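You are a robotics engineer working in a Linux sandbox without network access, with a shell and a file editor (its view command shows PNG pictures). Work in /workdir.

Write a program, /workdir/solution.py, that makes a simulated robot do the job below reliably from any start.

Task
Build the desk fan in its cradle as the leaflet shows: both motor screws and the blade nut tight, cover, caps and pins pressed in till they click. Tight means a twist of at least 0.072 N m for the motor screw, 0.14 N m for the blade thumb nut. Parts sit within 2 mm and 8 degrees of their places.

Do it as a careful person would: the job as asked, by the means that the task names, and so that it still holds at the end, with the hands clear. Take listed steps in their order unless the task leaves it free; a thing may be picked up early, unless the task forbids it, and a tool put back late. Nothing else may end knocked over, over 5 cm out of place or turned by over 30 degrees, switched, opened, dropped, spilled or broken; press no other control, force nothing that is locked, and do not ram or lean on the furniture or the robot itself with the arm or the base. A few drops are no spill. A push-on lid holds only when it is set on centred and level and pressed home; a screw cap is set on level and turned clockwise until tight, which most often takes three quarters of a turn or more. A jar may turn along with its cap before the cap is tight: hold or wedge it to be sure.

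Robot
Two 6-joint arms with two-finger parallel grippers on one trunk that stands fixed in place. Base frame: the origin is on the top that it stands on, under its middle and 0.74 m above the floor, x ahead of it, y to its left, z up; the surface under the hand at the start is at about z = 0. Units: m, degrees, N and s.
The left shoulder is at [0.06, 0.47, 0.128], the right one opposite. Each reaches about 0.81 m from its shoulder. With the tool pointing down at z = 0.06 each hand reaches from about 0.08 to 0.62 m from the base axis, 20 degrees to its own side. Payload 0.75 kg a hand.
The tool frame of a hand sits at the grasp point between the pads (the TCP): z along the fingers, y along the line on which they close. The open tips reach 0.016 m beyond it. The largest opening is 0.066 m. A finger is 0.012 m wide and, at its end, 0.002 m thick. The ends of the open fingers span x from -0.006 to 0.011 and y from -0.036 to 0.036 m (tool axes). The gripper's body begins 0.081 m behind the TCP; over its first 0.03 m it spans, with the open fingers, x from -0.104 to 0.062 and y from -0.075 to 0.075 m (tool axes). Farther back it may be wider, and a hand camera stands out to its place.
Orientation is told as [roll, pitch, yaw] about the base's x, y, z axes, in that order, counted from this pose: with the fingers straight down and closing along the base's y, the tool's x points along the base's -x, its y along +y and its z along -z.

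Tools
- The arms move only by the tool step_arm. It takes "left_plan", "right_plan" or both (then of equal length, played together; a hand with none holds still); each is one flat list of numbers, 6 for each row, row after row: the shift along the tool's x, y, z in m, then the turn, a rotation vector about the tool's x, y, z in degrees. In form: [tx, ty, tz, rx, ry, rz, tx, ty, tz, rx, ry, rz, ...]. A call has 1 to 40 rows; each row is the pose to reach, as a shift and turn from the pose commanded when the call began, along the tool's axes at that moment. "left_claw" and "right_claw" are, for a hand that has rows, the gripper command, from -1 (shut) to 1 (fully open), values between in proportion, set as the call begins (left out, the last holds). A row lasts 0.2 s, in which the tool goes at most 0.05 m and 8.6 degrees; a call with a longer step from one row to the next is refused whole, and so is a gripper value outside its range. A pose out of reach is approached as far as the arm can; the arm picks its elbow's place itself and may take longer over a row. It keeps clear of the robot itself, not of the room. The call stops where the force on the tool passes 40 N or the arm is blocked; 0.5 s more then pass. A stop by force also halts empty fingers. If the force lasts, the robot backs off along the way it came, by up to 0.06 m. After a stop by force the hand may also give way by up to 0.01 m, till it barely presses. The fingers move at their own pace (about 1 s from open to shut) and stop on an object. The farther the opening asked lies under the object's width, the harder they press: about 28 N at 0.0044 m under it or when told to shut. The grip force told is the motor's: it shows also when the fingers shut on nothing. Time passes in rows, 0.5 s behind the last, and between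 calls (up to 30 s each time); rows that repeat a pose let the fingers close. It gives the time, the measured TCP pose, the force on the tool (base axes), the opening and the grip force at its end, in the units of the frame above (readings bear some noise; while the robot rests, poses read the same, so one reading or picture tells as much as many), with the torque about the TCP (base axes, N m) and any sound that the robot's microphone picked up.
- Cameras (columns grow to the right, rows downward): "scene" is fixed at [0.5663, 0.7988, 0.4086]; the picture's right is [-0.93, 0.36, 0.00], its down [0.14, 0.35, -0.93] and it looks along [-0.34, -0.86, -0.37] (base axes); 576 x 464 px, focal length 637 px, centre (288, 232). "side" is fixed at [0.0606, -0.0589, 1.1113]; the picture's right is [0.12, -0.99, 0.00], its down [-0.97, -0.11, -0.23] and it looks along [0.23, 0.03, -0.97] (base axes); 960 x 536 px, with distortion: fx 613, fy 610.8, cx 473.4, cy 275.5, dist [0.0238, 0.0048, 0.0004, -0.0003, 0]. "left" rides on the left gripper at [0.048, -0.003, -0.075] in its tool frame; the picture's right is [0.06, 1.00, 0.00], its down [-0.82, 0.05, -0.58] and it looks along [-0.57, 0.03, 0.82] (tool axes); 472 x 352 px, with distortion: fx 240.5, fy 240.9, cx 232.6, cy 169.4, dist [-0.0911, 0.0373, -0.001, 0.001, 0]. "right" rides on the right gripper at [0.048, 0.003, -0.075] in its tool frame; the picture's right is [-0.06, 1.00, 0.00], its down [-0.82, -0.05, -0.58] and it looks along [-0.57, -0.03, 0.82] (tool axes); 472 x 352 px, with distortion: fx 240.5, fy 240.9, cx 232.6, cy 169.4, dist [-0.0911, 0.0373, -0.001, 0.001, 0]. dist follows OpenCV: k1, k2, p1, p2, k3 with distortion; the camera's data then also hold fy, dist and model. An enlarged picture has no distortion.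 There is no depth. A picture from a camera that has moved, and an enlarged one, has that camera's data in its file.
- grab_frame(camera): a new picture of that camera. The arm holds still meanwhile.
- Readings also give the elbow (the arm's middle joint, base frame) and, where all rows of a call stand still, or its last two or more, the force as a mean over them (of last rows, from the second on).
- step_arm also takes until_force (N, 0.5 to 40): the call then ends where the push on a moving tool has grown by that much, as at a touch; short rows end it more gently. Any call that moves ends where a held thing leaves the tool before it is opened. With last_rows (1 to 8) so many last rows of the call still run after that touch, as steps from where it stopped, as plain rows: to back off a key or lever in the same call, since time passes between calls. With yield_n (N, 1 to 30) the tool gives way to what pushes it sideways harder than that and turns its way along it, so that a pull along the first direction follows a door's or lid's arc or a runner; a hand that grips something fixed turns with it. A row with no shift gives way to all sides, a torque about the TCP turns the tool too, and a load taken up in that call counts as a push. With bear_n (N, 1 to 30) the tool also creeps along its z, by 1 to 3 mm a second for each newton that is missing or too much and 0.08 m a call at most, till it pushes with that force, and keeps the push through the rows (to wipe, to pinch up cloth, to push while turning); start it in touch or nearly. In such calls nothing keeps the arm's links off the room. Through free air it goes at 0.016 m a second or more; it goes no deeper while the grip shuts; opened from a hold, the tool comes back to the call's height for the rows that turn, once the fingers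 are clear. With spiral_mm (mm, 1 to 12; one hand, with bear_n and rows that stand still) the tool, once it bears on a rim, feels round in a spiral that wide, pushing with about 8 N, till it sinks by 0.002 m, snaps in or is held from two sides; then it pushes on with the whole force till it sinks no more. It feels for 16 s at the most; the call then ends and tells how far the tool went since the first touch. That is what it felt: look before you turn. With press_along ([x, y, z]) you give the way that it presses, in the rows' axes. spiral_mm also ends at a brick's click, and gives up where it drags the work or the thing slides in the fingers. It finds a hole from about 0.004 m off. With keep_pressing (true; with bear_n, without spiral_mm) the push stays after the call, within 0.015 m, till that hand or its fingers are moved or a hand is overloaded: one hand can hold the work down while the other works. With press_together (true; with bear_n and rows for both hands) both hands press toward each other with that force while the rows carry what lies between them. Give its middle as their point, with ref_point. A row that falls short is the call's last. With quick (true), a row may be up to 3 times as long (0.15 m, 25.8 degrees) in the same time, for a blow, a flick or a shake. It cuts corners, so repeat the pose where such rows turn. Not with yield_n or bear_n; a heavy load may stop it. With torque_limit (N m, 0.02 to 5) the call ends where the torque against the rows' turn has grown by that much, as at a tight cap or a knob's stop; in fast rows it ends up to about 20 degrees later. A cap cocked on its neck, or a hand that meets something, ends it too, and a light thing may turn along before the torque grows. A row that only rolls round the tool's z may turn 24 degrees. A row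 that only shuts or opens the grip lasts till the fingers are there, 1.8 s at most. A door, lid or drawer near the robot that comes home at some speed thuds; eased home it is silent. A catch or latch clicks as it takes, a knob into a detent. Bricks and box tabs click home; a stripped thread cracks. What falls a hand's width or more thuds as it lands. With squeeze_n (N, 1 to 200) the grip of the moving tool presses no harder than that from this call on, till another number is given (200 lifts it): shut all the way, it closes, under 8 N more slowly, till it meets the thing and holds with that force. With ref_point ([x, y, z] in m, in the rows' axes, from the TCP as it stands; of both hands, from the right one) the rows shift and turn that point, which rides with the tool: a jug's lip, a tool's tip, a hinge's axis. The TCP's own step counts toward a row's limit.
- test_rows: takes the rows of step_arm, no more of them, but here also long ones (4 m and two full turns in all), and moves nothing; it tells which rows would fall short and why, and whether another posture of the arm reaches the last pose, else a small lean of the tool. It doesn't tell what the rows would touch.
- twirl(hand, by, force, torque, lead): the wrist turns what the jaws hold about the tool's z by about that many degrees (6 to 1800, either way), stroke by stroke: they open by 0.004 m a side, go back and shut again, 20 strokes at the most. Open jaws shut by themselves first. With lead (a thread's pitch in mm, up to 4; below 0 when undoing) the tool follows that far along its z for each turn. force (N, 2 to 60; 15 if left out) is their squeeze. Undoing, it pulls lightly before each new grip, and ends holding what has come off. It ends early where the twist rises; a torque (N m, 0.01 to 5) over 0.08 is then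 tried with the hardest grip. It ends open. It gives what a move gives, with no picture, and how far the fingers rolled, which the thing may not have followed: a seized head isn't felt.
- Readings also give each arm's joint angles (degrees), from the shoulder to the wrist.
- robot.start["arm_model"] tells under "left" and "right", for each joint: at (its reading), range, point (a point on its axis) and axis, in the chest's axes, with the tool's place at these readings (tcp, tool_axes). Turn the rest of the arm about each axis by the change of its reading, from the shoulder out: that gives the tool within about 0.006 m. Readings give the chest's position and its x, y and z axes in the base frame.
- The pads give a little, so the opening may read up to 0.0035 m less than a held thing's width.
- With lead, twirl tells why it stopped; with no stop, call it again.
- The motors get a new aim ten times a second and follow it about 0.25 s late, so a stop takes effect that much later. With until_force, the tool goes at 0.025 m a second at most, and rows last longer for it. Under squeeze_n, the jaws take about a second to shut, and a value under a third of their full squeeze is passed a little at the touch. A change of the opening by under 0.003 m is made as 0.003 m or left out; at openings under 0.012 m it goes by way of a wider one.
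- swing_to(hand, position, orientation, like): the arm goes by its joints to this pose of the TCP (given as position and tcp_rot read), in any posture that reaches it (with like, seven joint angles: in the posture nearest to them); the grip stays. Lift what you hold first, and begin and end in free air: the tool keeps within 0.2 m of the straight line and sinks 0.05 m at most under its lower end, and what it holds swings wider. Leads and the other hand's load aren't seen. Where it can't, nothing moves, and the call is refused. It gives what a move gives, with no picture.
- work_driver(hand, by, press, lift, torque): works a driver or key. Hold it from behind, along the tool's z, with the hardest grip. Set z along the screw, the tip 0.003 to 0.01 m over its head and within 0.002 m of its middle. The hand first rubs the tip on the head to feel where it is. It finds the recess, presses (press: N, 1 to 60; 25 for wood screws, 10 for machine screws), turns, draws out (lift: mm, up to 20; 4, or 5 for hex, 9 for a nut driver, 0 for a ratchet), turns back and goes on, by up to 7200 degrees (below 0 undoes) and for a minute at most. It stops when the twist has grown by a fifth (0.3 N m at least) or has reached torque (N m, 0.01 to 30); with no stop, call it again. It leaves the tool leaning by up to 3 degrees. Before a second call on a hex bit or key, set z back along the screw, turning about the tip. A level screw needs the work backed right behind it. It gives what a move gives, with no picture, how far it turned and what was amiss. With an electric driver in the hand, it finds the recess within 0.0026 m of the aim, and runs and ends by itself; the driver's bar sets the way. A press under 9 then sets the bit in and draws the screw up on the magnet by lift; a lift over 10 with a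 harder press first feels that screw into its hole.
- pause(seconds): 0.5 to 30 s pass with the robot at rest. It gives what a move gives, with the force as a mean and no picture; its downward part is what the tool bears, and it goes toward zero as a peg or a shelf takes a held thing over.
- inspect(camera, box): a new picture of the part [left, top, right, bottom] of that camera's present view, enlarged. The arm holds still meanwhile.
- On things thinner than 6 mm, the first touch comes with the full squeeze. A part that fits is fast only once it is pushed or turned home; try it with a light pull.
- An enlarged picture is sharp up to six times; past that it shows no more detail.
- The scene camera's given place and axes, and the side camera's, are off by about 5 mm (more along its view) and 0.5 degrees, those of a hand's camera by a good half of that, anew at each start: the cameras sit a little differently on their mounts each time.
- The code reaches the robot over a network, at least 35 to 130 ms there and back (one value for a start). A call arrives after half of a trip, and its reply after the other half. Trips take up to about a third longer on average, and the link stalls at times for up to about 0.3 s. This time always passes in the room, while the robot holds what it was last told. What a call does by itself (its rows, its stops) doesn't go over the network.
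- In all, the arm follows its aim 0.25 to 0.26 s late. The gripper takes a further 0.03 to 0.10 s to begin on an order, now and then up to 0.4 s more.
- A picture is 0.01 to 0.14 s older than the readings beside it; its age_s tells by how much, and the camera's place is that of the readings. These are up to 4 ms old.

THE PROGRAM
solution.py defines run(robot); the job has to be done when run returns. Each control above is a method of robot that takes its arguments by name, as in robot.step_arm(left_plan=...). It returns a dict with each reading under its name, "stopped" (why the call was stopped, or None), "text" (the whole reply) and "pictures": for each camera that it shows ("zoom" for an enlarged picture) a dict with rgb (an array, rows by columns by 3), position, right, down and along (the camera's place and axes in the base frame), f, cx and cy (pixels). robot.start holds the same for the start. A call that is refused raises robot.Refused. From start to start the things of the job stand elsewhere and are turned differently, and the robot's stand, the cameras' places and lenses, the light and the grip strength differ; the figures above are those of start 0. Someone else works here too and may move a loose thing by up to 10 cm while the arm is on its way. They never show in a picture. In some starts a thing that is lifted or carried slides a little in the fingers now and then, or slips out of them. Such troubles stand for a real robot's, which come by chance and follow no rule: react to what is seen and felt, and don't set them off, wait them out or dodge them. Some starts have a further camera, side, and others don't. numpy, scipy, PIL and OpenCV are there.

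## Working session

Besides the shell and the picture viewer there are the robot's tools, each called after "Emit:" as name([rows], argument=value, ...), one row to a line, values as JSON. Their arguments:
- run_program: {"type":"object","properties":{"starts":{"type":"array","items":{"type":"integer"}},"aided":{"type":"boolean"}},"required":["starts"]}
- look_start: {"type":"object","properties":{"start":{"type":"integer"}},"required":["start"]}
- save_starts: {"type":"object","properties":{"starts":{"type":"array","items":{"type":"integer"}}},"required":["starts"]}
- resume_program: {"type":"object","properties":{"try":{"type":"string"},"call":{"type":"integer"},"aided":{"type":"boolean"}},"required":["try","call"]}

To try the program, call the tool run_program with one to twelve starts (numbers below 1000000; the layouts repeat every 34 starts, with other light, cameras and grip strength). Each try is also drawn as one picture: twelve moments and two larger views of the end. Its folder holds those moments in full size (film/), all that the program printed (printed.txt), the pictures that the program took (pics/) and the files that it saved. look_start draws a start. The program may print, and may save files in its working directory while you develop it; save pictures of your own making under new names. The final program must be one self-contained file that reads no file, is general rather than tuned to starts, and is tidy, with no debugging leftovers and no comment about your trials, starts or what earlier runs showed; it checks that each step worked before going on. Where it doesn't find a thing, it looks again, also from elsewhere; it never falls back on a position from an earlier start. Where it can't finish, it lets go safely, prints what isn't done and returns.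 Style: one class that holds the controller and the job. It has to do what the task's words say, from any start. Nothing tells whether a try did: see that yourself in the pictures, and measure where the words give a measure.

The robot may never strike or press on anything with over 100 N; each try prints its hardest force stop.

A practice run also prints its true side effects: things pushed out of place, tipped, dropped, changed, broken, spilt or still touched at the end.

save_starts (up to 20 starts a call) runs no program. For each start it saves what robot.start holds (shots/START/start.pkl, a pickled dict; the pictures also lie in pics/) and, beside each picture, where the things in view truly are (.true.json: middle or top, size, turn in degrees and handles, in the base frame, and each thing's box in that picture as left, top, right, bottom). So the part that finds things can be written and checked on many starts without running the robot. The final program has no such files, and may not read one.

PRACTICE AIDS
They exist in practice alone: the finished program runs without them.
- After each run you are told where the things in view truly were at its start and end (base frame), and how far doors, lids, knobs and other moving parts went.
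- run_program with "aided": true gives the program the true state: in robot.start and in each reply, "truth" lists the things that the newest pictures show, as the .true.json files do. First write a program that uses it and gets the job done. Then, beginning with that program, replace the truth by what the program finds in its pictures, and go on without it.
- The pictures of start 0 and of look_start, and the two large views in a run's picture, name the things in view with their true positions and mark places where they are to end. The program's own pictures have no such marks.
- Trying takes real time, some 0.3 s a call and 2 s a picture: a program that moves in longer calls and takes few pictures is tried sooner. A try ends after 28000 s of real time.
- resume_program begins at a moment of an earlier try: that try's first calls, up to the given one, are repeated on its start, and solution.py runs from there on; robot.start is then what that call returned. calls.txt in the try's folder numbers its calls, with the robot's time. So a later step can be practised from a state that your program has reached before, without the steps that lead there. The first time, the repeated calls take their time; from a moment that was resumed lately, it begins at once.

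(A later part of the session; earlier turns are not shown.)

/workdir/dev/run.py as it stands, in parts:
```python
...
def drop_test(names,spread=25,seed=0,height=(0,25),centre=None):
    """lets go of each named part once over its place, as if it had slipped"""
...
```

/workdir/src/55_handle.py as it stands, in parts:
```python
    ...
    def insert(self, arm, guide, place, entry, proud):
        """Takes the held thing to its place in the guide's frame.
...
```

```bash
cd /workdir; cat src/55_handle.py
```

```text
    # -------------------------------------------------------------- handling

    def pick(self, arm, thing, grasp):
        """Takes the thing up, steered by the camera."""
        part = thing.part
        self.park(self.other(arm))
        self.set_claw(arm, grasp.opening)
        depth = max(self.blocks[thing.name][:, 6].max() * MM - apply(thing.pose @ grasp.pose, FINGER_ENDS)[2], 0)
        thing.failed.append(thing.pose @ grasp.pose)
        self.travel(arm, thing.pose @ grasp.pose @ shift(z=-depth - 0.035), rest=2)
        if not self.locate(arm, thing, 10):
            raise Trouble(f"the {part.name} isn't where it was")
        self.glide(arm, thing.pose @ grasp.pose @ shift(z=-0.018), rest=2)
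        if not self.locate(arm, thing, 2) and not self.locate(arm, thing, 6):
            raise Trouble(f"the {part.name} isn't where it was")
        goal = thing.pose @ grasp.pose
        self.settle(arm, goal @ shift(z=-0.011), 0.6 if part is ROTOR else 0.9, height=2)
        lag = arm.lag.copy()
        self.glide(arm, goal, 0.004, rest=2, push=self.pushing(arm, goal[:3, 3], 2 * (part is ROTOR)))
        if part is not ROTOR:
            self.settle(arm, goal, 0.9, height=0.7, tries=3)
        arm.lag = lag
        self.set_claw(arm, 0)
        pose = inverse(self.tool(arm)) @ thing.pose
        pose[1, 3] -= apply(pose @ grasp.pose, FINGER_ENDS)[1]
        arm.load = SimpleNamespace(thing=thing, part=part, pose=pose, taken=pose, width=grasp.width,
                                   home=self.tool(arm) @ pose, hold=inverse(pose))
        if grasp.rough and part.lies and 3 * MM < arm.width < 15 * MM:
            arm.load.width = arm.width
        if not self.holds(arm):
            arm.load = None
            self.set_claw(arm, grasp.opening)
            raise Trouble(f"the fingers missed the {part.name}")
        del self.blocks[thing.name]
        thing.since, thing.stuck = len(self.heard), False
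        self.glide(arm, raised(self.tool(arm), 0.078 if part is DRIVER else 0.022), 0.005, rest=1)
        if not self.check_load(arm) and not grasp.rough:
            raise Trouble(f"the {part.name} isn't seen in the fingers")
        thing.failed.pop()

    def lower(self, arm, seat, entry):
        """Lowers the held thing onto the seat till it gets there or stops; returns how far (mm) it stays above."""
        load = arm.load
        push = self.pushing(arm, seat[:3, 3], 3)
        for stage in np.linspace(entry + 2, 0, int(entry / (20 if entry > 30 else 6)) + 2)[1:]:
            self.glide(arm, raised(seat, stage * MM) @ inverse(load.pose), 0.003, rest=2, push=push, learn=False)
            height = ((self.tool(arm) @ load.pose)[2, 3] - seat[2, 3]) / MM
            if height > stage + 2.5:
                break
        return height

    def insert(self, arm, guide, place, entry, proud):
        """Takes the held thing to its place in the guide's frame.

        entry: how far (mm) above its place it first meets something. proud: how far above it may stay.
        """
        load = arm.load

        def goal(height):
            return raised(guide.pose @ place, height * MM) @ inverse(load.pose)

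        self.travel(arm, goal(entry + 22), rest=2)
        for attempt in range(13):
            for height in (entry + 8, entry + 2)[attempt > 0:]:
                self.check_load(arm)
                if guide.part is not None and load.part not in (COVER, GUARD, PIN):
                    self.locate(arm, guide, 2)
                self.glide(arm, goal(height), 0.006, rest=2)
            nudge = shift(*apply(turn(z=137.5 * attempt), (0.65 * MM * np.sqrt(attempt), 0, 0)))
            self.settle(arm, nudge @ goal(entry + 2), 0.45, load.pose[:3, 3], 1.0)
            if self.lower(arm, nudge @ guide.pose @ place, entry) < proud:
                return
            self.relax(arm)
            self.glide(arm, goal(entry + 7), 0.004, rest=2, learn=False)
        raise Trouble(f"the {load.part.name} doesn't go in")

    def let_go(self, arm, back=0.03):
        load = arm.load
        self.relax(arm)
        self.note_thing(load.thing, self.tool(arm) @ load.pose)
        arm.load = None
        self.set_claw(arm, load.width + (4 if load.part is BATTERY else 24 if load.part is DRIVER else 7) * MM)
        self.glide(arm, self.tool(arm) @ shift(z=-back), 0.006, rest=2)

    def put_down(self, arm, seat, hold):
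        """Sets the held thing down where it came from, or on the bare bench.

        hold: the tool's pose in the thing's frame as it was taken. If the thing has turned in the
        fingers since, and has no way up or can't be levelled, the hand keeps to that.
        """
        load, thing = arm.load, arm.load.thing
        if thing.part in (DRIVER, SCREW) and tilt(seat) < 30:
            self.insert(arm, BENCH_TOP, seat, 68 if thing.part is DRIVER else 10, 6)
        else:
            self.travel(arm, raised(seat @ hold, 0.03), rest=2)
            self.check_load(arm)
            if tilt(seat) > 30 or posture(arm.base, seat @ inverse(load.pose)) is None:
                lowest = [(apply(pose, load.part.balls[:, :3])[:, 2] - load.part.balls[:, 3]).min()
                          for pose in (seat, seat @ hold @ load.pose)]
                seat = raised(seat @ hold @ load.pose, lowest[0] - lowest[1])
            self.glide(arm, raised(seat, 6 * MM) @ inverse(load.pose), 0.006, rest=2)
            self.lower(arm, seat, 3)
        self.let_go(arm, 0.09 if thing.part is DRIVER else 0.03)
        self.note_thing(thing, seat)

    def set_aside(self, thing, seats=(), touching=(), neighbours=True):
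        """Moves a thing to the open bench, or else takes a step to make room for the fingers round it."""
        def cost(other, **options):
            return min((pick[0] for pick in self.picks(other, True, **options)), default=np.inf)

        own = cost(thing)
        loose = [other for other in self.things if other is not thing and other.name in self.blocks
                 and not other.fitted and other.part not in (DRIVER, SCREW) and own > AWKWARD and neighbours]
        for other in sorted(loose, key=lambda other: self.gaps(self.middle(thing), blocks=self.blocks[other.name]))[:3]:
            if cost(thing, ignore=[other.name]) < own - 8 and cost(other) < own:
                return self.persist(other, self.set_aside, other, neighbours=False)
        way = self.plan_aside(thing, self.picks(thing, True), seats, touching) if own < np.inf else None
        slide = self.plan_shove(thing) if way is None or own > AWKWARD else None
        if slide and (way is None or slide.cost < own + 8):
            return self.shove(thing, slide)
        if way is None:
            raise Trouble(f"the fingers can't get at the {thing.part.name}")
        self.pick(way.arm, thing, way.grasp)
        self.put_down(way.arm, way.seat, way.grasp.pose)
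        if thing.part.lies:
            self.find(thing)

    def stand_up(self, thing):
        """Puts a screw that has fallen back in the rack, or a tipped motor back on its base."""
        if thing.part is SCREW:
            standing = [screw.pose[:3, 3] for screw in self.all_of(SCREW) if screw.pose is not None]
            spots = [spot for spot in POSTS[:4] if norm(standing - spot).min() > 0.01]
        else:
            spots = self.free_spots(thing)[:6]
        way = self.fetch(thing, [shift(*spot) @ turn(z=yaw) for spot in spots for yaw in range(0, 360, 30)], ["rack"])
        self.insert(way.arm, BENCH_TOP, way.seat, *(9, 5) if thing.part is SCREW else (3, 3))
        self.let_go(way.arm)
        thing.part = MOTOR if thing.part is TIPPED_MOTOR else thing.part
        self.note_thing(thing, way.seat)
        if not self.look_at(thing, True):
            raise Trouble(f"the {thing.part.name} doesn't stand")

    def shove(self, thing, way):
        """Slides a thing away from what is in the fingers' way."""
        arm = way.arm
        thing.failed.append(way.start)
        self.park(self.other(arm))
        self.set_claw(arm, way.opening)
        self.travel(arm, way.start @ shift(z=-0.04), rest=2)
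        self.settle(arm, way.start @ shift(z=-0.018), 0.9, height=2)
        self.glide(arm, way.start, 0.004, rest=2, learn=False)
        self.set_claw(arm, 0)
        self.glide(arm, way.end, 0.003, rest=2, learn=False)
        self.set_claw(arm, way.opening)
        self.glide(arm, blend(way.end, way.start, 0 if way.opening else 0.15) @ shift(z=-0.04), 0.006, rest=1, learn=False)
        self.note_thing(thing, way.pose)
        self.find(thing)

    def fetch(self, thing, seats, touching):
        """Takes the thing up in a way that suits one of the seats, by way of the open bench if need be.

        A thing that will hide the housing is fetched only after a look at that from where the hand will be.
        """
        for relays in range(5):
            way = self.plan(thing, self.picks(thing), seats, touching)
            if way is not None and (way.cost < 24 or relays or thing.part in (SCREW, DRIVER)):
                if thing.part in (COVER, GUARD):
                    self.park(self.other(way.arm))
                    self.set_claw(way.arm, way.grasp.opening)
                    self.travel(way.arm, raised(way.seat @ way.grasp.pose, 0.04), rest=2)
                    self.locate(way.arm, self.the(HOUSING), 4)
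                self.pick(way.arm, thing, way.grasp)
                way.grasp.pose = inverse(way.arm.load.pose)
                way = self.plan(thing, [(0, way.arm, way.grasp)], seats, touching)
                if way is None:
                    raise Trouble(f"the {thing.part.name} has turned in the fingers")
                return way
            self.set_aside(thing, seats, touching)
        raise Trouble(f"no way to take the {thing.part.name} to its place")

    def thumb(self, thing, top):
        """Presses on the top (mm) of a thing with shut fingers till it snaps in, and a little harder; tells whether it did."""
        spot, near = apply(thing.pose, (0, 0, top * MM)), [other.name for other in self.things if other.fitted] + [thing.name]
        ways = [(each, lying(*spot[:2], yaw, spot[2]) @ DOWN @ shift(*-FINGER_ENDS)) for each in self.arms for yaw in range(0, 360, 30)]
        arm, goal = min(ways, key=lambda way: self.ease(way[0], [way[1], raised(way[1], 0.03)], 0, near)
                        + 4 * (norm(self.tool(way[0])[:3, 3] - spot) > 0.15))
        self.park(self.other(arm))
        self.set_claw(arm, 0)
        self.travel(arm, raised(goal, 0.025), rest=2)
        self.settle(arm, raised(goal, 0.005), 0.8)
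        beyond = 0
        for _ in self.press(arm, goal, FINGER_ENDS, range(3, 29, 2)):
            beyond += self.sounded("snap", thing.since)
            if beyond > 2:
                break
        self.relax(arm)
        self.glide(arm, raised(self.tool(arm), 0.03), 0.006, rest=2)
        return self.sounded("snap", thing.since)

    def sounded(self, sound, since):
        return any(sound in heard for heard in self.heard[since:])

    # -------------------------------------------------------------- recovery

    def recover(self):
        """Frees both hands and lifts them clear, after a step went wrong."""
        for arm in self.arms:
            if arm.load is not None and not self.holds(arm):
                thing, last = arm.load.thing, self.tool(arm) @ arm.load.pose
                self.note_thing(thing, raised(last, arm.load.home[2, 3] - last[2, 3]))
                arm.load, thing.fallen = None, True
            if self.room(arm, self.angles(arm)) < 0.02:
                self.relax(arm)
                if arm.load is None:
                    self.set_claw(arm, arm.width + 5 * MM)
                    self.glide(arm, self.tool(arm) @ shift(z=-0.03), 0.006, learn=False)
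                with contextlib.suppress(Trouble):
                    self.glide(arm, raised(self.tool(arm), 0.03), 0.006, learn=False)
        for arm in self.arms:
            if arm.load is not None:
                self.park(self.other(arm))
                self.put_down(arm, arm.load.home, arm.load.hold)

    def persist(self, thing, step, *arguments, **options):
        """Does a step with a thing; if that goes wrong, looks for the thing afresh and tries again."""
        for attempt in range(6):
            try:
                if attempt:
                    self.recover()
                if thing is not None and (attempt or thing.pose is None):
                    self.find(thing)
                return step(*arguments, **options)
            except Trouble as trouble:
                print(f"{self.reply['clock']:.0f} s: {trouble}")
                if attempt == 5:
                    raise
```

```bash
cd /workdir; cat src/60_job.py
```

```text
    # ------------------------------------------------------------------- job

    def prepare(self):
        """Calibrates both arms and finds the leaflet."""
        self.park(self.right)
        self.match_readings()
        pictures = []
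        for arm in self.arms:
            self.park(self.other(arm))
            self.calibrate(arm)
            self.go_and_see(arm, (0.19, 0, 0.03), 0.36, 0.15, (24, 10 * arm.side), 5)
            pictures.append(self.picture(arm))
        self.note_leaflet(pictures)

    def survey(self):
        """Finds the parts."""
        del self.things[1:]
        pictures = self.sweep(SPOTS)
        for part in (HOUSING, GUARD, COVER, ROTOR, MOTOR, BATTERY, BOARD, HUB, NUT, WHEEL):
            self.add_thing(part, self.detect(part, pictures))
        for spot in POSTS[:2]:
            self.add_thing(SCREW, shift(*spot))
        for _ in range(4):
            self.add_thing(PIN, None)
        self.find_pins(pictures)

    def in_the_way(self, pin):
        """Whether a pin lies in the cradle, on another part, or where the fan would keep the fingers from it."""
        points = apply(pin.pose, np.linspace((0, 0, 0), (0, 0, 0.03), 6)) * (1, 1, 0)
        parts = [thing.name for thing in self.things if thing.part not in (PIN, DRIVER) and thing.pose is not None]
        if self.gaps(points, blocks=FAN).min() < 8 * MM:
            return True
        if self.gaps(points, blocks=np.vstack([self.blocks[name] for name in parts])).min() < 0 and self.picks(pin, True):
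            return True
        self.blocks["fan"] = FAN
        picks = self.picks(pin, True, ignore=parts)
        del self.blocks["fan"]
        return sum(pick[0] < AWKWARD for pick in picks) < 5

    def clear_up(self):
        """Moves the pins that are in the way to the open bench."""
        def clear(pin):
            for _ in range(4):
                if not self.in_the_way(pin):
                    return
                self.set_aside(pin, holes)
            raise Trouble("a push pin is still in the way")

        holes = [shift(0.058 * a, 0.029 + 0.058 * b, 0.05) @ turn(z=yaw) for a, b in CORNERS[2:] for yaw in range(0, 360, 30)]
        if any(pin.pose is None for pin in self.all_of(PIN)):
            flat = [thing.pose[:2, 3] for thing in (self.the(ROTOR), self.the(HUB)) if thing.pose is not None]
            self.find_pins(self.sweep([(0.02, 0.06), (0.02, -0.06), *flat]))
        for pin in self.all_of(PIN):
            if pin.pose is not None:
                self.persist(pin, clear, pin)

    def mount(self, thing, guide, spots, entry, proud):
        """Takes a thing to one of the spots (mm) on the guide and checks that it sits there."""
        if thing.part in (SCREW, TIPPED_MOTOR) and tilt(thing.pose) > 30:
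            self.stand_up(thing)
        fold = thing.part.fold
        yaws = np.arange(0, 360, 360 / (fold if fold in range(1, 6) else 18))
        seats = [guide.pose @ shift(*np.array(spot) * MM) @ turn(z=yaw) for spot in spots for yaw in yaws]
        fan = [other.name for other in self.things if other.fitted and other.part is not PIN]
        before = guide.pose
        way = self.fetch(thing, seats, fan + ["plate", "brackets"])
        place = inverse(before) @ way.seat
        self.insert(way.arm, guide, place, entry, proud)
        return way.arm, place

    @staticmethod
    def place_of(thing, guide, spots, proud):
        """The place on the guide at which the thing sits, or at most that far (mm) above; None if there is none."""
        part, there, loose = thing.part, inverse(guide.pose) @ thing.pose, thing.part in (SCREW, PIN)
        pitch = 360 / part.fold if part.fold in (1, 2, 4) else 1
        for spot in spots:
            place = shift(*np.array(spot) * MM) @ turn(z=round(heading(there) / pitch) * pitch)
            x, y, z = (apply(inverse(place) @ there, part.model.middle) - part.model.middle) / MM
            if np.hypot(x, y) < 3 + loose and z < proud + 1 + 2 * loose and tilt(there) < (22 if loose else 4) \
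                    and abs(heading(inverse(place) @ there)) < 5:
                return place
        return None

    def look_again(self, arm, thing, guide):
        """Looks at a thing that was let go, and at its guide."""
        if not self.locate(arm, thing, 4, True):
            arm = self.look_at(thing, True)
            if arm is None:
                raise Trouble(f"the {thing.part.name} isn't seen at its place")
        if guide.part is not None:
            self.locate(arm, guide, 2)

    def fit_in(self, thing, guide, spots, entry, proud, top=None, deeper=0.0):
        """Puts a thing in its place. With a top (mm), it is then pressed there till it snaps in, that much deeper."""
        place = None if thing.stuck else self.place_of(thing, guide, spots, proud)
        if place is None:
            arm, place = self.mount(thing, guide, spots, entry, proud)
            self.let_go(arm)
            if top is None:
                self.look_again(arm, thing, guide)
                if self.place_of(thing, guide, spots, proud) is None:
                    raise Trouble(f"the {thing.part.name} doesn't sit at its place")
        seat = guide.pose @ place
        if top is not None:
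            self.note_thing(thing, seat)
            thing.stuck = not self.sounded("snap", thing.since) and not self.thumb(thing, top)
            if thing.stuck:
                raise Trouble(f"the {thing.part.name} doesn't snap in")
        if thing.part in (HOUSING, MOTOR):
            seat = lying(*thing.pose[:2, 3], heading(thing.pose), seat[2, 3])
        thing.fitted = True
        self.note_thing(thing, thing.pose if thing.part is SCREW else raised(seat, -deeper * MM))

    def put(self, thing, *arguments, **options):
        self.persist(thing, self.fit_in, thing, *arguments, **options)

    def hold_down(self, arm):
        """Presses shut fingers on the floor of the battery bay, so that the driver's magnet can't lift the fan."""
        spot = apply(self.the(HOUSING).pose, (0.008, -0.05, 0.042))
        outward = lying(*spot[:2], np.degrees(np.arctan2(*(spot - arm.base[:3, 3])[1::-1])), spot[2])
        goal = outward @ turn(y=-28) @ turn(z=-150) @ DOWN @ shift(*-FINGER_ENDS)
        self.set_claw(arm, 0)
        self.travel(arm, goal @ shift(z=-0.03), rest=1)
        self.glide(arm, goal, 0.005, rest=2)
        list(self.press(arm, goal, FINGER_ENDS, (3, 5)))

    def drive_screw(self, arm, screw):
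        """Sets the driver's bit in the screw and presses, which runs it, till its clutch clicks."""
        load, motor = arm.load, self.the(MOTOR)
        hole = min((apply(motor.pose, (x, 0, 0.0305)) for x in (0.026, -0.026)), key=lambda hole: norm(hole - self.middle(screw)))
        yaw = np.degrees(np.arctan2(*(hole - arm.base[:3, 3])[1::-1]))

        def goal(height):
            head = apply(screw.pose, (0, 0, 0.017)) if tilt(screw.pose) > 6 and height > 0 else hole
            return lying(*head[:2], yaw, hole[2] + height * MM) @ inverse(load.pose)

        self.travel(arm, goal(25), rest=3)
        for attempt in range(5):
            self.check_load(arm)
            if attempt:
                self.locate(arm, screw, 4, True)
            nudge = shift(*apply(turn(z=137.5 * attempt), (MM * np.sqrt(attempt), 0, 0)))
            self.glide(arm, nudge @ goal(4), 0.005, rest=2)
            self.settle(arm, nudge @ goal(3), 0.4, load.pose[:3, 3], 1)
            self.glide(arm, raised(nudge @ goal(3), -6 * MM), 0.003, rest=2, push=self.pushing(arm, hole, 2), learn=False)
            since, heights = len(self.heard), []
            for height in self.press(arm, nudge @ goal(-3), load.pose[:3, 3], np.linspace(9, 17, 12), 4):
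                heights.append(height)
                if self.sounded("click", since) or height < -9.5 or len(heights) > 5 and heights[-5] - height < 0.7:
                    break
            self.check_load(arm)
            self.relax(arm)
            start = self.tool(arm)
            self.glide(arm, raised(start, 0.014), 0.002, rest=1, learn=False)
            self.glide(arm, raised(start, 0.034), 0.006, rest=2)
            if self.sounded("click", since) and height < -3:
                self.note_thing(screw, shift(*hole - (0, 0, 0.022)))
                screw.tight = True
                return
        raise Trouble("a motor screw doesn't come tight")

    def drive_screws(self):
        driver, (arm, helper) = self.the(DRIVER), self.arms
        self.pick(arm, driver, self.grasps(driver, False)[0])
        arm.load.home = lying(*apply(arm.load.home, (0, 0, 0.066))[:2], 0, driver.pose[2, 3])
        self.glide(arm, shift(-0.02) @ self.tool(arm), 0.005, rest=1)
        self.hold_down(helper)
        for screw in self.all_of(SCREW):
            if not screw.tight:
                self.drive_screw(arm, screw)
        self.relax(helper)
        self.glide(helper, self.tool(helper) @ shift(z=-0.035), learn=False)
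        self.park(helper)
        self.put_down(arm, arm.load.home, arm.load.hold)

    def find_shaft(self):
        """Where the motor's shaft stands in the housing (mm)."""
        housing, motor = self.the(HOUSING), self.the(MOTOR)
        arm = self.look_at(motor)
        if arm is None or not self.locate(arm, housing, 2):
            raise Trouble("the motor isn't seen in the housing")
        return apply(inverse(housing.pose), apply(motor.pose, (0, 0, 0.025)))[:2] / MM

    def screw_nut(self):
        """Sets the nut on the shaft and turns it down, stroke by stroke, till it is tight."""
        nut, housing, shaft = self.the(NUT), self.the(HOUSING), self.shaft
        fan = [thing.name for thing in self.things if thing.fitted]
        seats = [housing.pose @ shift(*shaft * MM, 0.0451) @ turn(z=yaw) for yaw in range(0, 360, 30)]
        way = self.fetch(nut, seats, fan)
        arm, wound = way.arm, np.degrees(posture(way.arm.base, way.seat @ way.grasp.pose)[5]) + 145
        self.insert(arm, housing, inverse(housing.pose) @ way.seat @ turn(z=wound), 4, 2.5)
        axis, ends = self.tool(arm) @ arm.load.pose, FINGER_ENDS * (0, 0, 1)
        self.note_thing(nut, axis)
        arm.load = None
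        for stroke in range(12):
            list(self.press(arm, self.tool(arm), ends, (2,), 1))
            try:
                self.roll(arm, 145 - np.degrees(self.angles(arm)[5]), sink=MM, torque_limit=0.1)
            except Trouble as stop:
                if "torque" in str(stop) and stroke > 3 and self.tighten(arm):
                    break
            self.set_claw(arm, 0.036)
            self.roll(arm, -145 - np.degrees(self.angles(arm)[5]))
            goal = lying(*axis[:2, 3], heading(self.tool(arm) @ DOWN), housing.pose[2, 3] + 0.0441) @ DOWN @ shift(*-ends)
            self.settle(arm, goal, 0.7, ends, 1.5, 5)
            self.set_claw(arm, 0)
            if not 0.02 < arm.width < 0.028:
                raise Trouble("the blade nut isn't on the shaft")
        else:
            raise Trouble("the blade nut doesn't come tight")
        self.relax(arm)
        self.set_claw(arm, 0.038)
        self.glide(arm, raised(self.tool(arm), 0.03), 0.006, rest=2)
        self.note_thing(nut, housing.pose @ shift(*shaft * MM, 0.0401) @ turn(z=heading(self.tool(arm))))
        nut.fitted = True

    def tighten(self, arm):
        """Turns the nut on slowly; tells whether the wrist's spring then bears well over the twist that is asked."""
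        for _ in range(20):
            if np.degrees(self.angles(arm)[5]) > 158:
                break
            if self.roll(arm, 2, 2, 1) > 1.6:
                return True
        return False

    def set_screws(self):
        for screw, x in zip(self.all_of(SCREW), (26, -26)):
            self.put(screw, self.the(MOTOR), [(x, 0, 13)], 8.4, 2.5)

    def set_rotor(self):
        self.shaft = self.persist(None, self.find_shaft)
        self.put(self.the(ROTOR), self.the(HOUSING), [(*self.shaft, 30.1)], 19, 3)

    def set_pins(self):
        guard, holes = self.the(GUARD), [(58.2 * a, 58.2 * b, 4) for a, b in CORNERS]
        for pin in self.all_of(PIN):
            self.put(pin, guard, holes, 15, 6, top=32, deeper=8)
            holes.remove(min(holes, key=lambda hole: norm(apply(guard.pose, np.array(hole) * MM) - pin.pose[:3, 3])))

    def steps(self):
        """The steps of the job by name, in their order."""
        the, put = self.the, self.put
        return {
            "finding the cradle": lambda: self.persist(None, self.prepare),
            "finding the parts": lambda: self.persist(None, self.survey),
            "clearing the cradle": lambda: self.persist(None, self.clear_up),
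            "housing": lambda: put(the(HOUSING), BENCH_TOP, [(0, 0, 8)], 16.2, 3),
            "motor": lambda: put(the(MOTOR), the(HOUSING), [(0, 29, 3)], 12.1, 3),
            "setting the motor screws": self.set_screws,
            "tightening the motor screws": lambda: self.persist(None, self.drive_screws),
            "rotor": self.set_rotor,
            "blade nut": lambda: self.persist(the(NUT), self.screw_nut),
            "battery": lambda: put(the(BATTERY), the(HOUSING), [(-29, -72, 38.5)], 7, 1.4),
            "speed board": lambda: put(the(BOARD), the(HOUSING), [(38, -72, 42)], 5, 2.5),
            "battery cover": lambda: put(the(COVER), the(HOUSING), [(0, -70.5, 41)], 13, 2.4, top=19),
            "speed wheel cap": lambda: put(the(WHEEL), the(HOUSING), [(38, -72, 61.5)], 10, 5.5, top=13),
            "front guard": lambda: put(the(GUARD), the(HOUSING), [(0, 29, 41)], 6, 3),
            "push pins": self.set_pins,
            "hub cap": lambda: put(the(HUB), the(GUARD), [(0, 0, 25)], 3, 3.5, top=11),
        }

    def build(self):
        """Does the job; where it can't finish, lets go and tells what isn't done."""
        steps = self.steps()
        try:
            for name in list(steps):
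                steps[name]()
                del steps[name]
            print("The fan is built.")
        except Trouble as trouble:
            print(f"Not done ({trouble}): {', '.join(steps)}.")
            with contextlib.suppress(Trouble):
                self.recover()
        for arm in self.arms:
            with contextlib.suppress(Trouble):
                self.park(arm)


def run(robot):
    FanBuilder(robot).build()
```

```bash
cd /workdir; dev/lq 075 60; cat dev/lq; tail -40 ck/index.txt
```

```text
[761 1316s 396r] >> recover
[761 1316s 396r] >> find battery 6
[767 1324s 451r] examine [-30. -60.] ([np.float64(47.0), np.float64(8.0), np.float64(24.0), np.float64(37.0)], 35) like 0.89 -> ba
[767 1324s 451r] ===== battery
[767 1324s 451r] >> pick battery 6 right  lean 4 at [-34.48 -64.01  50.23]
[780 1369s 462r] >> insert battery [ -28.68  -71.99   46.15   -0.03    0.47 -179.93]
[783 1372s 464r] locate housing 1 True share 0.68 ex 0.36 n 171 moved [ 0.08 -1.2   0.45 -0.32 -0.2   0.23] ERR [ 0.2 -1.  -0. ]
[786 1374s 466r] locate housing 1 True share 0.61 ex 0.33 n 141 moved [ 0.24 -0.41 -0.01 -0.25 -0.13 -0.07] ERR [ 0.4 -1.3 -0.5]
[789 1378s 468r] lower -1.0 off [ 2.05  0.06 -0.96  0.12 -0.45 -0.13] xy [-2.05 -0.08]
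#!/bin/bash
# quiet log: lq [run-prefix] [lines]
d=$(ls -d /workdir/runs/${1}* | tail -1)
grep -v "^ *[~^]*$\|locate.* True share 0.[789]\|locate.*True share 1\|check_load.*share 0.[789]\|check_load.*share 1\|settle 0\|CHECKPOINT\|detect .* \[\| roll \|press \[-\?0...\?\]\|anchor.*False\|STOPPED\|heard" $d/log.txt | tail -${2:-150} | cut -c1-130
9 rotor 069_start9 513
13 motor 069_start13 469
11 housing 069_start11 415
14 rotor 069_start14 541
15 rotor 069_start15 573
13 screws 069_start13 528
9 nut 069_start9 621
14 nut 069_start14 648
13 tight 069_start13 604
15 nut 069_start15 688
14 battery 069_start14 702
13 rotor 069_start13 648
15 battery 069_start15 757
14 board 069_start14 744
15 board 069_start15 791
14 cover 069_start14 791
15 cover 069_start15 830
14 wheel 069_start14 834
15 wheel 069_start15 865
13 nut 069_start13 761
14 guard 069_start14 864
15 guard 069_start15 904
16 tight 069_start16 921
16 rotor 069_start16 958
15 pins 069_start15 1103
15 hub 069_start15 1146
16 nut 069_start16 1088
16 battery 069_start16 1116
16 board 069_start16 1151
16 cover 069_start16 1203
16 wheel 069_start16 1240
16 guard 069_start16 1276
16 pins 069_start16 1461
16 hub 069_start16 1498
16 tight 072_start16 447
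16 rotor 072_start16 493
16 nut 072_start16 627
9 battery 073_start9 687
14 clear 074_start14 313
13 battery 075_start13 795
```

```bash
cd /workdir; cp -r src data/src_bak10; cat > solution.py <<'E'
import sys; sys.path.insert(0,'/workdir/dev'); from run import *; import run as R
DROPS={17:['hub cap','push pin'],19:['speed wheel cap','front guard'],20:['speed board','battery cover'],22:['blade nut','battery'],3:['motor screw','rotor'],4:['motor','blade nut','speed board']}
@guarded
def run(robot):
    drop_test(DROPS[R.START])
    job(robot, limit=9)
E
```

```text
(no output)
```

Emit:
run_program(starts=[17,19,20,22,3,4], aided=true)

```text
start 17: the program ran to its end; ended at 3463 s after 1811 calls; force stops 0; side effects: none; picture: runs/076_start17/film.png
truly, at the start (base frame, m): desk fan housing middle [0.141, 0.282, 0.024], turned 89.0 degrees; eared motor middle [0.3, 0.265, 0.023], turned -19.0 degrees; fan rotor middle [0.481, -0.343, 0.005], turned -87.0 degrees; battery pack middle [0.096, 0.079, 0.009], turned 45.0 degrees; speed board middle [0.42, -0.197, 0.014], turned -53.0 degrees; front guard middle [0.267, -0.215, 0.014], turned 0.0 degrees; motor screw middle [0.4, 0.105, 0.03], turned 0.0 degrees; motor screw middle [0.4, 0.065, 0.03], turned 0.0 degrees; push pin middle [0.195, -0.118, 0.005], turned -110.0 degrees; push pin middle [0.487, -0.252, 0.005], turned -102.0 degrees; push pin middle [0.385, -0.368, 0.005], turned 157.0 degrees; push pin middle [0.357, -0.318, 0.005], turned 125.0 degrees; blade thumb nut middle [0.503, 0.342, 0.007], turned 175.0 degrees; battery cover middle [0.29, -0.439, 0.01], turned 86.0 degrees; speed wheel cap middle [0.207, -0.368, 0.007], turned 17.0 degrees; hub cap middle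 [0.074, -0.336, 0.005], turned 171.0 degrees
truly, at the end (base frame, m): desk fan housing middle [0.267, 0.005, 0.032], turned 0.0 degrees; eared motor middle [0.267, 0.034, 0.034], turned -180.0 degrees; fan rotor middle [0.266, 0.033, 0.043], turned 80.0 degrees; battery pack middle [0.238, -0.067, 0.055], turned 0.0 degrees; speed board middle [0.305, -0.066, 0.064], turned -180.0 degrees; front guard middle [0.267, 0.034, 0.063], turned -180.0 degrees; motor screw middle [0.293, 0.034, 0.028], turned -148.0 degrees; motor screw middle [0.241, 0.034, 0.028], turned 19.0 degrees; push pin middle [0.324, 0.093, 0.06], turned -21.0 degrees; push pin middle [0.325, -0.023, 0.06], turned -157.0 degrees; push pin middle [0.208, 0.092, 0.06], turned 44.0 degrees; push pin middle [0.209, -0.024, 0.06], turned 118.0 degrees; blade thumb nut middle [0.267, 0.034, 0.055], turned -134.0 degrees; battery cover middle [0.267, -0.065, 0.059], turned 0.0 degrees; speed wheel cap middle [0.305, -0.066, 0.075], turned -164.0 degrees; hub cap middle [0.267, 0.034, 0.077], turned -5.0 degrees
1318 s: test drop of push pin
1447 s: something holds the right arm back
2723 s: no free way for the left arm
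3380 s: test drop of hub cap
076_start17 last ck ['hub:1810']

start 19: the program ran to its end; ended at 1771 s after 1135 calls; force stops 0; side effects: none; picture: runs/076_start19/film.png
truly, at the start (base frame, m): desk fan housing middle [0.224, 0.212, 0.024], turned -2.0 degrees; eared motor middle [0.543, 0.279, 0.023], turned 160.0 degrees; fan rotor middle [0.519, -0.465, 0.005], turned 148.0 degrees; battery pack middle [0.448, 0.109, 0.009], turned -26.0 degrees; speed board middle [0.451, -0.265, 0.014], turned 177.0 degrees; front guard middle [0.333, -0.273, 0.014], turned 1.0 degrees; motor screw middle [0.45, 0.055, 0.03], turned 0.0 degrees; motor screw middle [0.45, 0.015, 0.03], turned 0.0 degrees; push pin middle [0.211, 0.049, 0.005], turned -140.0 degrees; push pin middle [0.297, -0.063, 0.013], turned 116.0 degrees; push pin middle [0.199, -0.143, 0.005], turned -166.0 degrees; push pin middle [0.279, -0.126, 0.013], turned -46.0 degrees; blade thumb nut middle [0.352, 0.122, 0.007], turned 9.0 degrees; battery cover middle [0.315, -0.428, 0.01], turned 5.0 degrees; speed wheel cap middle [0.061, -0.185, 0.007], turned 163.0 degrees; hub cap middle [0.078, -0.325, 0.005], turned -170.0 degrees
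truly, at the end (base frame, m): desk fan housing middle [0.318, -0.044, 0.032], turned 0.0 degrees; eared motor middle [0.317, -0.015, 0.034], turned 0.0 degrees; fan rotor middle [0.316, -0.015, 0.043], turned 28.0 degrees; battery pack middle [0.289, -0.117, 0.055], turned 0.0 degrees; speed board middle [0.355, -0.117, 0.064], turned 180.0 degrees; front guard middle [0.318, -0.015, 0.063], turned 0.0 degrees; motor screw middle [0.344, -0.015, 0.028], turned -137.0 degrees; motor screw middle [0.292, -0.015, 0.028], turned -135.0 degrees; push pin middle [0.376, 0.043, 0.06], turned -39.0 degrees; push pin middle [0.26, -0.073, 0.06], turned 35.0 degrees; push pin middle [0.376, -0.073, 0.06], turned -162.0 degrees; push pin middle [0.26, 0.043, 0.06], turned -8.0 degrees; blade thumb nut middle [0.317, -0.015, 0.055], turned 85.0 degrees; battery cover middle [0.318, -0.115, 0.059], turned 0.0 degrees; speed wheel cap middle [0.355, -0.117, 0.075], turned 93.0 degrees; hub cap middle [0.318, -0.015, 0.077], turned -118.0 degrees
1255 s: test drop of speed wheel cap
1373 s: test drop of front guard
076_start19 last ck ['hub:1134']

start 20: the program ran to its end; ended at 2049 s after 1191 calls; force stops 1, the hardest at 40 N; side effects: none; picture: runs/076_start20/film.png
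truly, at the start (base frame, m): desk fan housing middle [0.194, 0.187, 0.024], turned 42.0 degrees; eared motor middle [0.437, 0.285, 0.023], turned 167.0 degrees; fan rotor middle [0.527, -0.398, 0.005], turned 86.0 degrees; battery pack middle [0.381, 0.205, 0.009], turned 39.0 degrees; speed board middle [0.094, -0.307, 0.014], turned -110.0 degrees; front guard middle [0.314, -0.266, 0.014], turned 4.0 degrees; motor screw middle [0.45, 0.055, 0.03], turned 0.0 degrees; motor screw middle [0.45, 0.015, 0.03], turned 0.0 degrees; push pin middle [0.466, -0.176, 0.005], turned -45.0 degrees; push pin middle [0.199, -0.084, 0.005], turned -71.0 degrees; push pin middle [0.458, -0.261, 0.005], turned -140.0 degrees; push pin middle [0.197, -0.314, 0.005], turned -153.0 degrees; blade thumb nut middle [0.479, 0.007, 0.007], turned 163.0 degrees; battery cover middle [0.33, -0.403, 0.01], turned 3.0 degrees; speed wheel cap middle [0.175, -0.544, 0.007], turned 141.0 degrees; hub cap middle [0.305, -0.501, 0.005], turned 177.0 degrees
truly, at the end (base frame, m): desk fan housing middle [0.318, -0.045, 0.032], turned 0.0 degrees; eared motor middle [0.317, -0.016, 0.034], turned 0.0 degrees; fan rotor middle [0.316, -0.016, 0.043], turned 2.0 degrees; battery pack middle [0.289, -0.116, 0.055], turned 0.0 degrees; speed board middle [0.309, -0.177, 0.01], turned 51.0 degrees; front guard middle [0.313, -0.269, 0.014], turned 2.0 degrees; motor screw middle [0.344, -0.016, 0.028], turned -149.0 degrees; motor screw middle [0.292, -0.016, 0.028], turned 131.0 degrees; push pin middle [0.429, -0.225, 0.005], turned 146.0 degrees; push pin middle [0.199, -0.084, 0.005], turned -71.0 degrees; push pin middle [0.458, -0.261, 0.005], turned -140.0 degrees; push pin middle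 [0.197, -0.314, 0.005], turned -153.0 degrees; blade thumb nut middle [0.317, -0.016, 0.055], turned 122.0 degrees; battery cover middle [0.359, -0.129, 0.064], turned 76.0 degrees; speed wheel cap middle [0.175, -0.544, 0.007], turned 141.0 degrees; hub cap middle [0.305, -0.501, 0.005], turned 177.0 degrees
1139 s: something holds the left arm back
1163 s: something holds the left arm back
1188 s: something holds the left arm back
1493 s: test drop of speed board
1626 s: test drop of battery cover
1854 s: something holds the right arm back
2008 s: stopped in row 4 (right hand): the force on the tool passed its limit at 40 N (the readings are from after the stop); the commanded pose is now the measured one
2026 s: the battery cover isn't where it was
2040 s: the battery cover isn't where it was
2049 s: the battery cover isn't where it was
076_start20 last ck ['board:949']
, 2.4, top=19),
  File "fan", line 2013, in put
    self.persist(thing, self.fit_in, thing, *arguments, **options)
  File "fan", line 1893, in persist
    return step(*arguments, **options)
  File "fan", line 1995, in fit_in
    arm, place = self.mount(thing, guide, spots, entry, proud)
  File "fan", line 1964, in mount
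    way = self.fetch(thing, seats, fan + ["plate", "brackets"])
  File "fan", line 1833, in fetch
    self.pick(way.arm, thing, way.grasp)
  File "/workdir/dev/run.py", line 148, in g
    log('>>',name,*show(s,*a,**k)); return f(s,*a,**k)
  File "fan", line 1673, in pick
    raise Trouble(f"the {part.name} isn't where it was")
run.Trouble: the battery cover isn't where it was

start 22: the program ran to its end; ended at 2324 s after 1291 calls; force stops 0; side effects: df guard is still touched; picture: runs/076_start22/film.png
truly, at the start (base frame, m): desk fan housing middle [0.25, 0.211, 0.024], turned -179.0 degrees; eared motor middle [0.535, 0.244, 0.023], turned -129.0 degrees; fan rotor middle [0.562, -0.42, 0.005], turned 97.0 degrees; battery pack middle [0.424, 0.183, 0.009], turned 85.0 degrees; speed board middle [0.173, -0.096, 0.014], turned 134.0 degrees; front guard middle [0.239, -0.29, 0.014], turned 10.0 degrees; motor screw middle [0.45, 0.055, 0.03], turned 0.0 degrees; push pin middle [0.425, -0.315, 0.005], turned -127.0 degrees; push pin middle [0.23, -0.041, 0.005], turned -170.0 degrees; push pin middle [0.566, -0.321, 0.005], turned 130.0 degrees; push pin middle [0.485, -0.451, 0.005], turned -98.0 degrees; blade thumb nut middle [0.442, 0.087, 0.007], turned -65.0 degrees; battery cover middle [0.375, -0.459, 0.01], turned 158.0 degrees; speed wheel cap middle [0.166, -0.542, 0.007], turned 6.0 degrees; hub cap middle [0.315, -0.566, 0.005], turned 84.0 degrees; electric cross screwdriver middle [0.312, 0.379, 0.159], turned 0.0 degrees
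truly, at the end (base frame, m): desk fan housing middle [0.318, -0.045, 0.032], turned 0.0 degrees; eared motor middle [0.317, -0.016, 0.034], turned 178.0 degrees; fan rotor middle [0.317, -0.015, 0.043], turned -59.0 degrees; battery pack middle [0.289, -0.117, 0.055], turned 0.0 degrees; speed board middle [0.356, -0.117, 0.064], turned 0.0 degrees; front guard middle [0.318, -0.016, 0.063], turned 90.0 degrees; push pin middle [0.425, -0.315, 0.005], turned -127.0 degrees; push pin middle [0.231, 0.019, 0.016], turned -147.0 degrees; push pin middle [0.376, -0.074, 0.06], turned -128.0 degrees; push pin middle [0.26, -0.074, 0.06], turned -178.0 degrees; blade thumb nut middle [0.317, -0.016, 0.055], turned -169.0 degrees; battery cover middle [0.318, -0.116, 0.059], turned 0.0 degrees; speed wheel cap middle [0.356, -0.117, 0.076], turned -78.0 degrees; hub cap middle [0.315, -0.566, 0.005], turned 84.0 degrees; electric cross screwdriver shaft middle [0.312, 0.38, 0.055], turned to -4905.4 degrees (shut 0.0, open 360.0); way bar (green end pushed in: it drives in; red: o middle [0.311, 0.376, 0.109], slid to 0.005 (shut -0.005, open 0.005)
truly, parts that move: way bar (green end pushed in: it drives in; red: o slides from -5 (shut) to 5 (open) mm: 5 at the start, 5 to 5 on the way, 5 at the end; electric cross screwdriver shaft turns from 0 (shut) to 360 (open) degrees: 0 at the start, -4905.4 to 0 on the way, -4905.4 at the end
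430 s: something holds the right arm back
591 s: something holds the left arm back
1349 s: test drop of blade nut
1653 s: test drop of battery
1787 s: the speed board isn't where it was
2315 s: the left arm didn't follow
2318 s: out of the left arm's reach
2320 s: out of the left arm's reach
2322 s: out of the left arm's reach
2324 s: out of the left arm's reach
ABORT
076_start22 last ck ['guard:1160']

start 3: the program ran to its end; ended at 3969 s after 2008 calls; force stops 0; side effects: df housing is still touched; picture: runs/076_start3/film.png
truly, at the start (base frame, m): desk fan housing middle [0.245, 0.151, 0.024], turned -88.0 degrees; eared motor middle [0.226, 0.296, 0.023], turned 30.0 degrees; fan rotor middle [0.548, -0.392, 0.005], turned 161.0 degrees; battery pack middle [0.511, 0.302, 0.009], turned 45.0 degrees; speed board middle [0.093, -0.159, 0.014], turned 66.0 degrees; front guard middle [0.26, -0.266, 0.014], turned 1.0 degrees; motor screw middle [0.4, 0.055, 0.03], turned 0.0 degrees; motor screw middle [0.4, 0.015, 0.03], turned 0.0 degrees; push pin middle [0.374, -0.239, 0.005], turned 40.0 degrees; push pin middle [0.343, -0.169, 0.005], turned -103.0 degrees; push pin middle [0.291, 0.016, 0.013], turned -44.0 degrees; push pin middle [0.465, -0.358, 0.005], turned -68.0 degrees; blade thumb nut middle [0.416, 0.192, 0.007], turned -46.0 degrees; battery cover middle [0.267, -0.4, 0.01], turned 0.0 degrees; hub cap middle [0.391, -0.377, 0.005], turned 110.0 degrees; electric cross screwdriver middle [0.262, 0.379, 0.159], turned 0.0 degrees
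truly, at the end (base frame, m): desk fan housing middle [0.267, -0.045, 0.032], turned 0.0 degrees; eared motor middle [0.267, -0.016, 0.034], turned 0.0 degrees; fan rotor middle [0.548, -0.392, 0.005], turned 161.0 degrees; battery pack middle [0.511, 0.302, 0.009], turned 45.0 degrees; speed board middle [0.093, -0.159, 0.014], turned 66.0 degrees; front guard middle [0.198, -0.272, 0.014], turned 0.0 degrees; motor screw middle [0.307, -0.038, 0.014], turned 30.0 degrees; motor screw middle [0.4, 0.015, 0.03], turned 0.0 degrees; push pin middle [0.374, -0.239, 0.005], turned 40.0 degrees; push pin middle [0.343, -0.169, 0.005], turned -103.0 degrees; push pin middle [0.127, 0.0, 0.005], turned 59.0 degrees; push pin middle [0.465, -0.358, 0.005], turned -68.0 degrees; blade thumb nut middle [0.416, 0.192, 0.007], turned -46.0 degrees; battery cover middle [0.267, -0.4, 0.01], turned 0.0 degrees; speed wheel cap middle [0.264, -0.484, 0.007], turned -7.0 degrees; hub cap middle [0.391, -0.377, 0.005], turned 110.0 degrees
truly, parts that move: way bar (green end pushed in: it drives in; red: o slides from -5 (shut) to 5 (open) mm: 5 at the start, 5 to 5 on the way, 5 at the end; electric cross screwdriver shaft turns from 0 (shut) to 360 (open) degrees: 0 at the start, 0 to 0 on the way, 0 at the end
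552 s: test drop of motor screw
713 s: the fingers can't get at the motor screw
1345 s: the fingers missed the motor screw
2036 s: the fingers can't get at the motor screw
3547 s: the motor screw wasn't found
3969 s: the fingers missed the motor screw
076_start3 last ck ['motor:322']
    log('>>',name,*show(s,*a,**k)); return f(s,*a,**k)
  File "fan", line 1796, in stand_up
    way = self.fetch(thing, [shift(*spot) @ turn(z=yaw) for spot in spots for yaw in range(0, 360, 30)], ["rack"])
  File "fan", line 1839, in fetch
    self.set_aside(thing, seats, touching)
  File "/workdir/dev/run.py", line 148, in g
    log('>>',name,*show(s,*a,**k)); return f(s,*a,**k)
  File "fan", line 1784, in set_aside
    self.pick(way.arm, thing, way.grasp)
  File "/workdir/dev/run.py", line 148, in g
    log('>>',name,*show(s,*a,**k)); return f(s,*a,**k)
  File "fan", line 1694, in pick
    raise Trouble(f"the fingers missed the {part.name}")
run.Trouble: the fingers missed the motor screw

start 4: the program ran to its end; ended at 959 s after 468 calls; force stops 0; side effects: none; picture: runs/076_start4/film.png
truly, at the start (base frame, m): desk fan housing middle [0.255, 0.249, 0.024], turned 52.0 degrees; eared motor middle [0.213, 0.005, 0.023], turned 113.0 degrees; fan rotor middle [0.503, -0.311, 0.005], turned 28.0 degrees; battery pack middle [0.431, 0.301, 0.009], turned 33.0 degrees; speed board middle [0.115, -0.357, 0.014], turned 12.0 degrees; front guard middle [0.32, -0.301, 0.014], turned -87.0 degrees; motor screw middle [0.45, 0.105, 0.03], turned 0.0 degrees; motor screw middle [0.45, 0.065, 0.03], turned 0.0 degrees; push pin middle [0.387, -0.179, 0.005], turned -43.0 degrees; push pin middle [0.313, -0.06, 0.013], turned 67.0 degrees; push pin middle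 [0.213, -0.162, 0.005], turned -69.0 degrees; push pin middle [0.466, 0.215, 0.005], turned 54.0 degrees; blade thumb nut middle [0.428, 0.187, 0.007], turned 115.0 degrees; battery cover middle [0.5, -0.484, 0.01], turned -109.0 degrees; speed wheel cap middle [0.312, -0.473, 0.007], turned 66.0 degrees; hub cap middle [0.214, -0.469, 0.005], turned 53.0 degrees
truly, at the end (base frame, m): desk fan housing middle [0.317, 0.005, 0.032], turned 0.0 degrees; eared motor middle [0.322, -0.009, 0.024], turned 166.0 degrees; fan rotor middle [0.503, -0.311, 0.005], turned 28.0 degrees; battery pack middle [0.431, 0.301, 0.009], turned 33.0 degrees; speed board middle [0.115, -0.357, 0.014], turned 12.0 degrees; front guard middle [0.32, -0.301, 0.014], turned -87.0 degrees; motor screw middle [0.45, 0.105, 0.03], turned 0.0 degrees; motor screw middle [0.45, 0.065, 0.03], turned 0.0 degrees; push pin middle [0.387, -0.179, 0.005], turned -43.0 degrees; push pin middle [0.149, -0.024, 0.005], turned -60.0 degrees; push pin middle [0.143, -0.131, 0.005], turned -75.0 degrees; push pin middle [0.466, 0.215, 0.005], turned 54.0 degrees; blade thumb nut middle [0.428, 0.187, 0.007], turned 115.0 degrees; battery cover middle [0.5, -0.484, 0.01], turned -109.0 degrees; speed wheel cap middle [0.312, -0.473, 0.007], turned 66.0 degrees; hub cap middle [0.214, -0.469, 0.005], turned 53.0 degrees
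894 s: test drop of motor
076_start4 last ck ['housing:429']
File "fan", line 1892, in persist
    self.find(thing)
  File "/workdir/dev/run.py", line 148, in g
    log('>>',name,*show(s,*a,**k)); return f(s,*a,**k)
  File "fan", line 1486, in find
    for kind, pose in self.sightings(kinds, spot, 35 if thing.fallen else 12):
  File "fan", line 1477, in sightings
    yield kind, next(self.strays(kind, pictures, self.floors(spots, 0.09)), None)
  File "fan", line 1454, in strays
    for middle in self.suspects(part, pictures, floor):
  File "fan", line 1251, in suspects
    poses = [self.detect(part, pictures)] * (floor == 0) + self.spot(part, shift(), pictures, 1 + (floor == 0), floor)
TypeError: can't multiply sequence by non-int of type 'numpy.bool'
```

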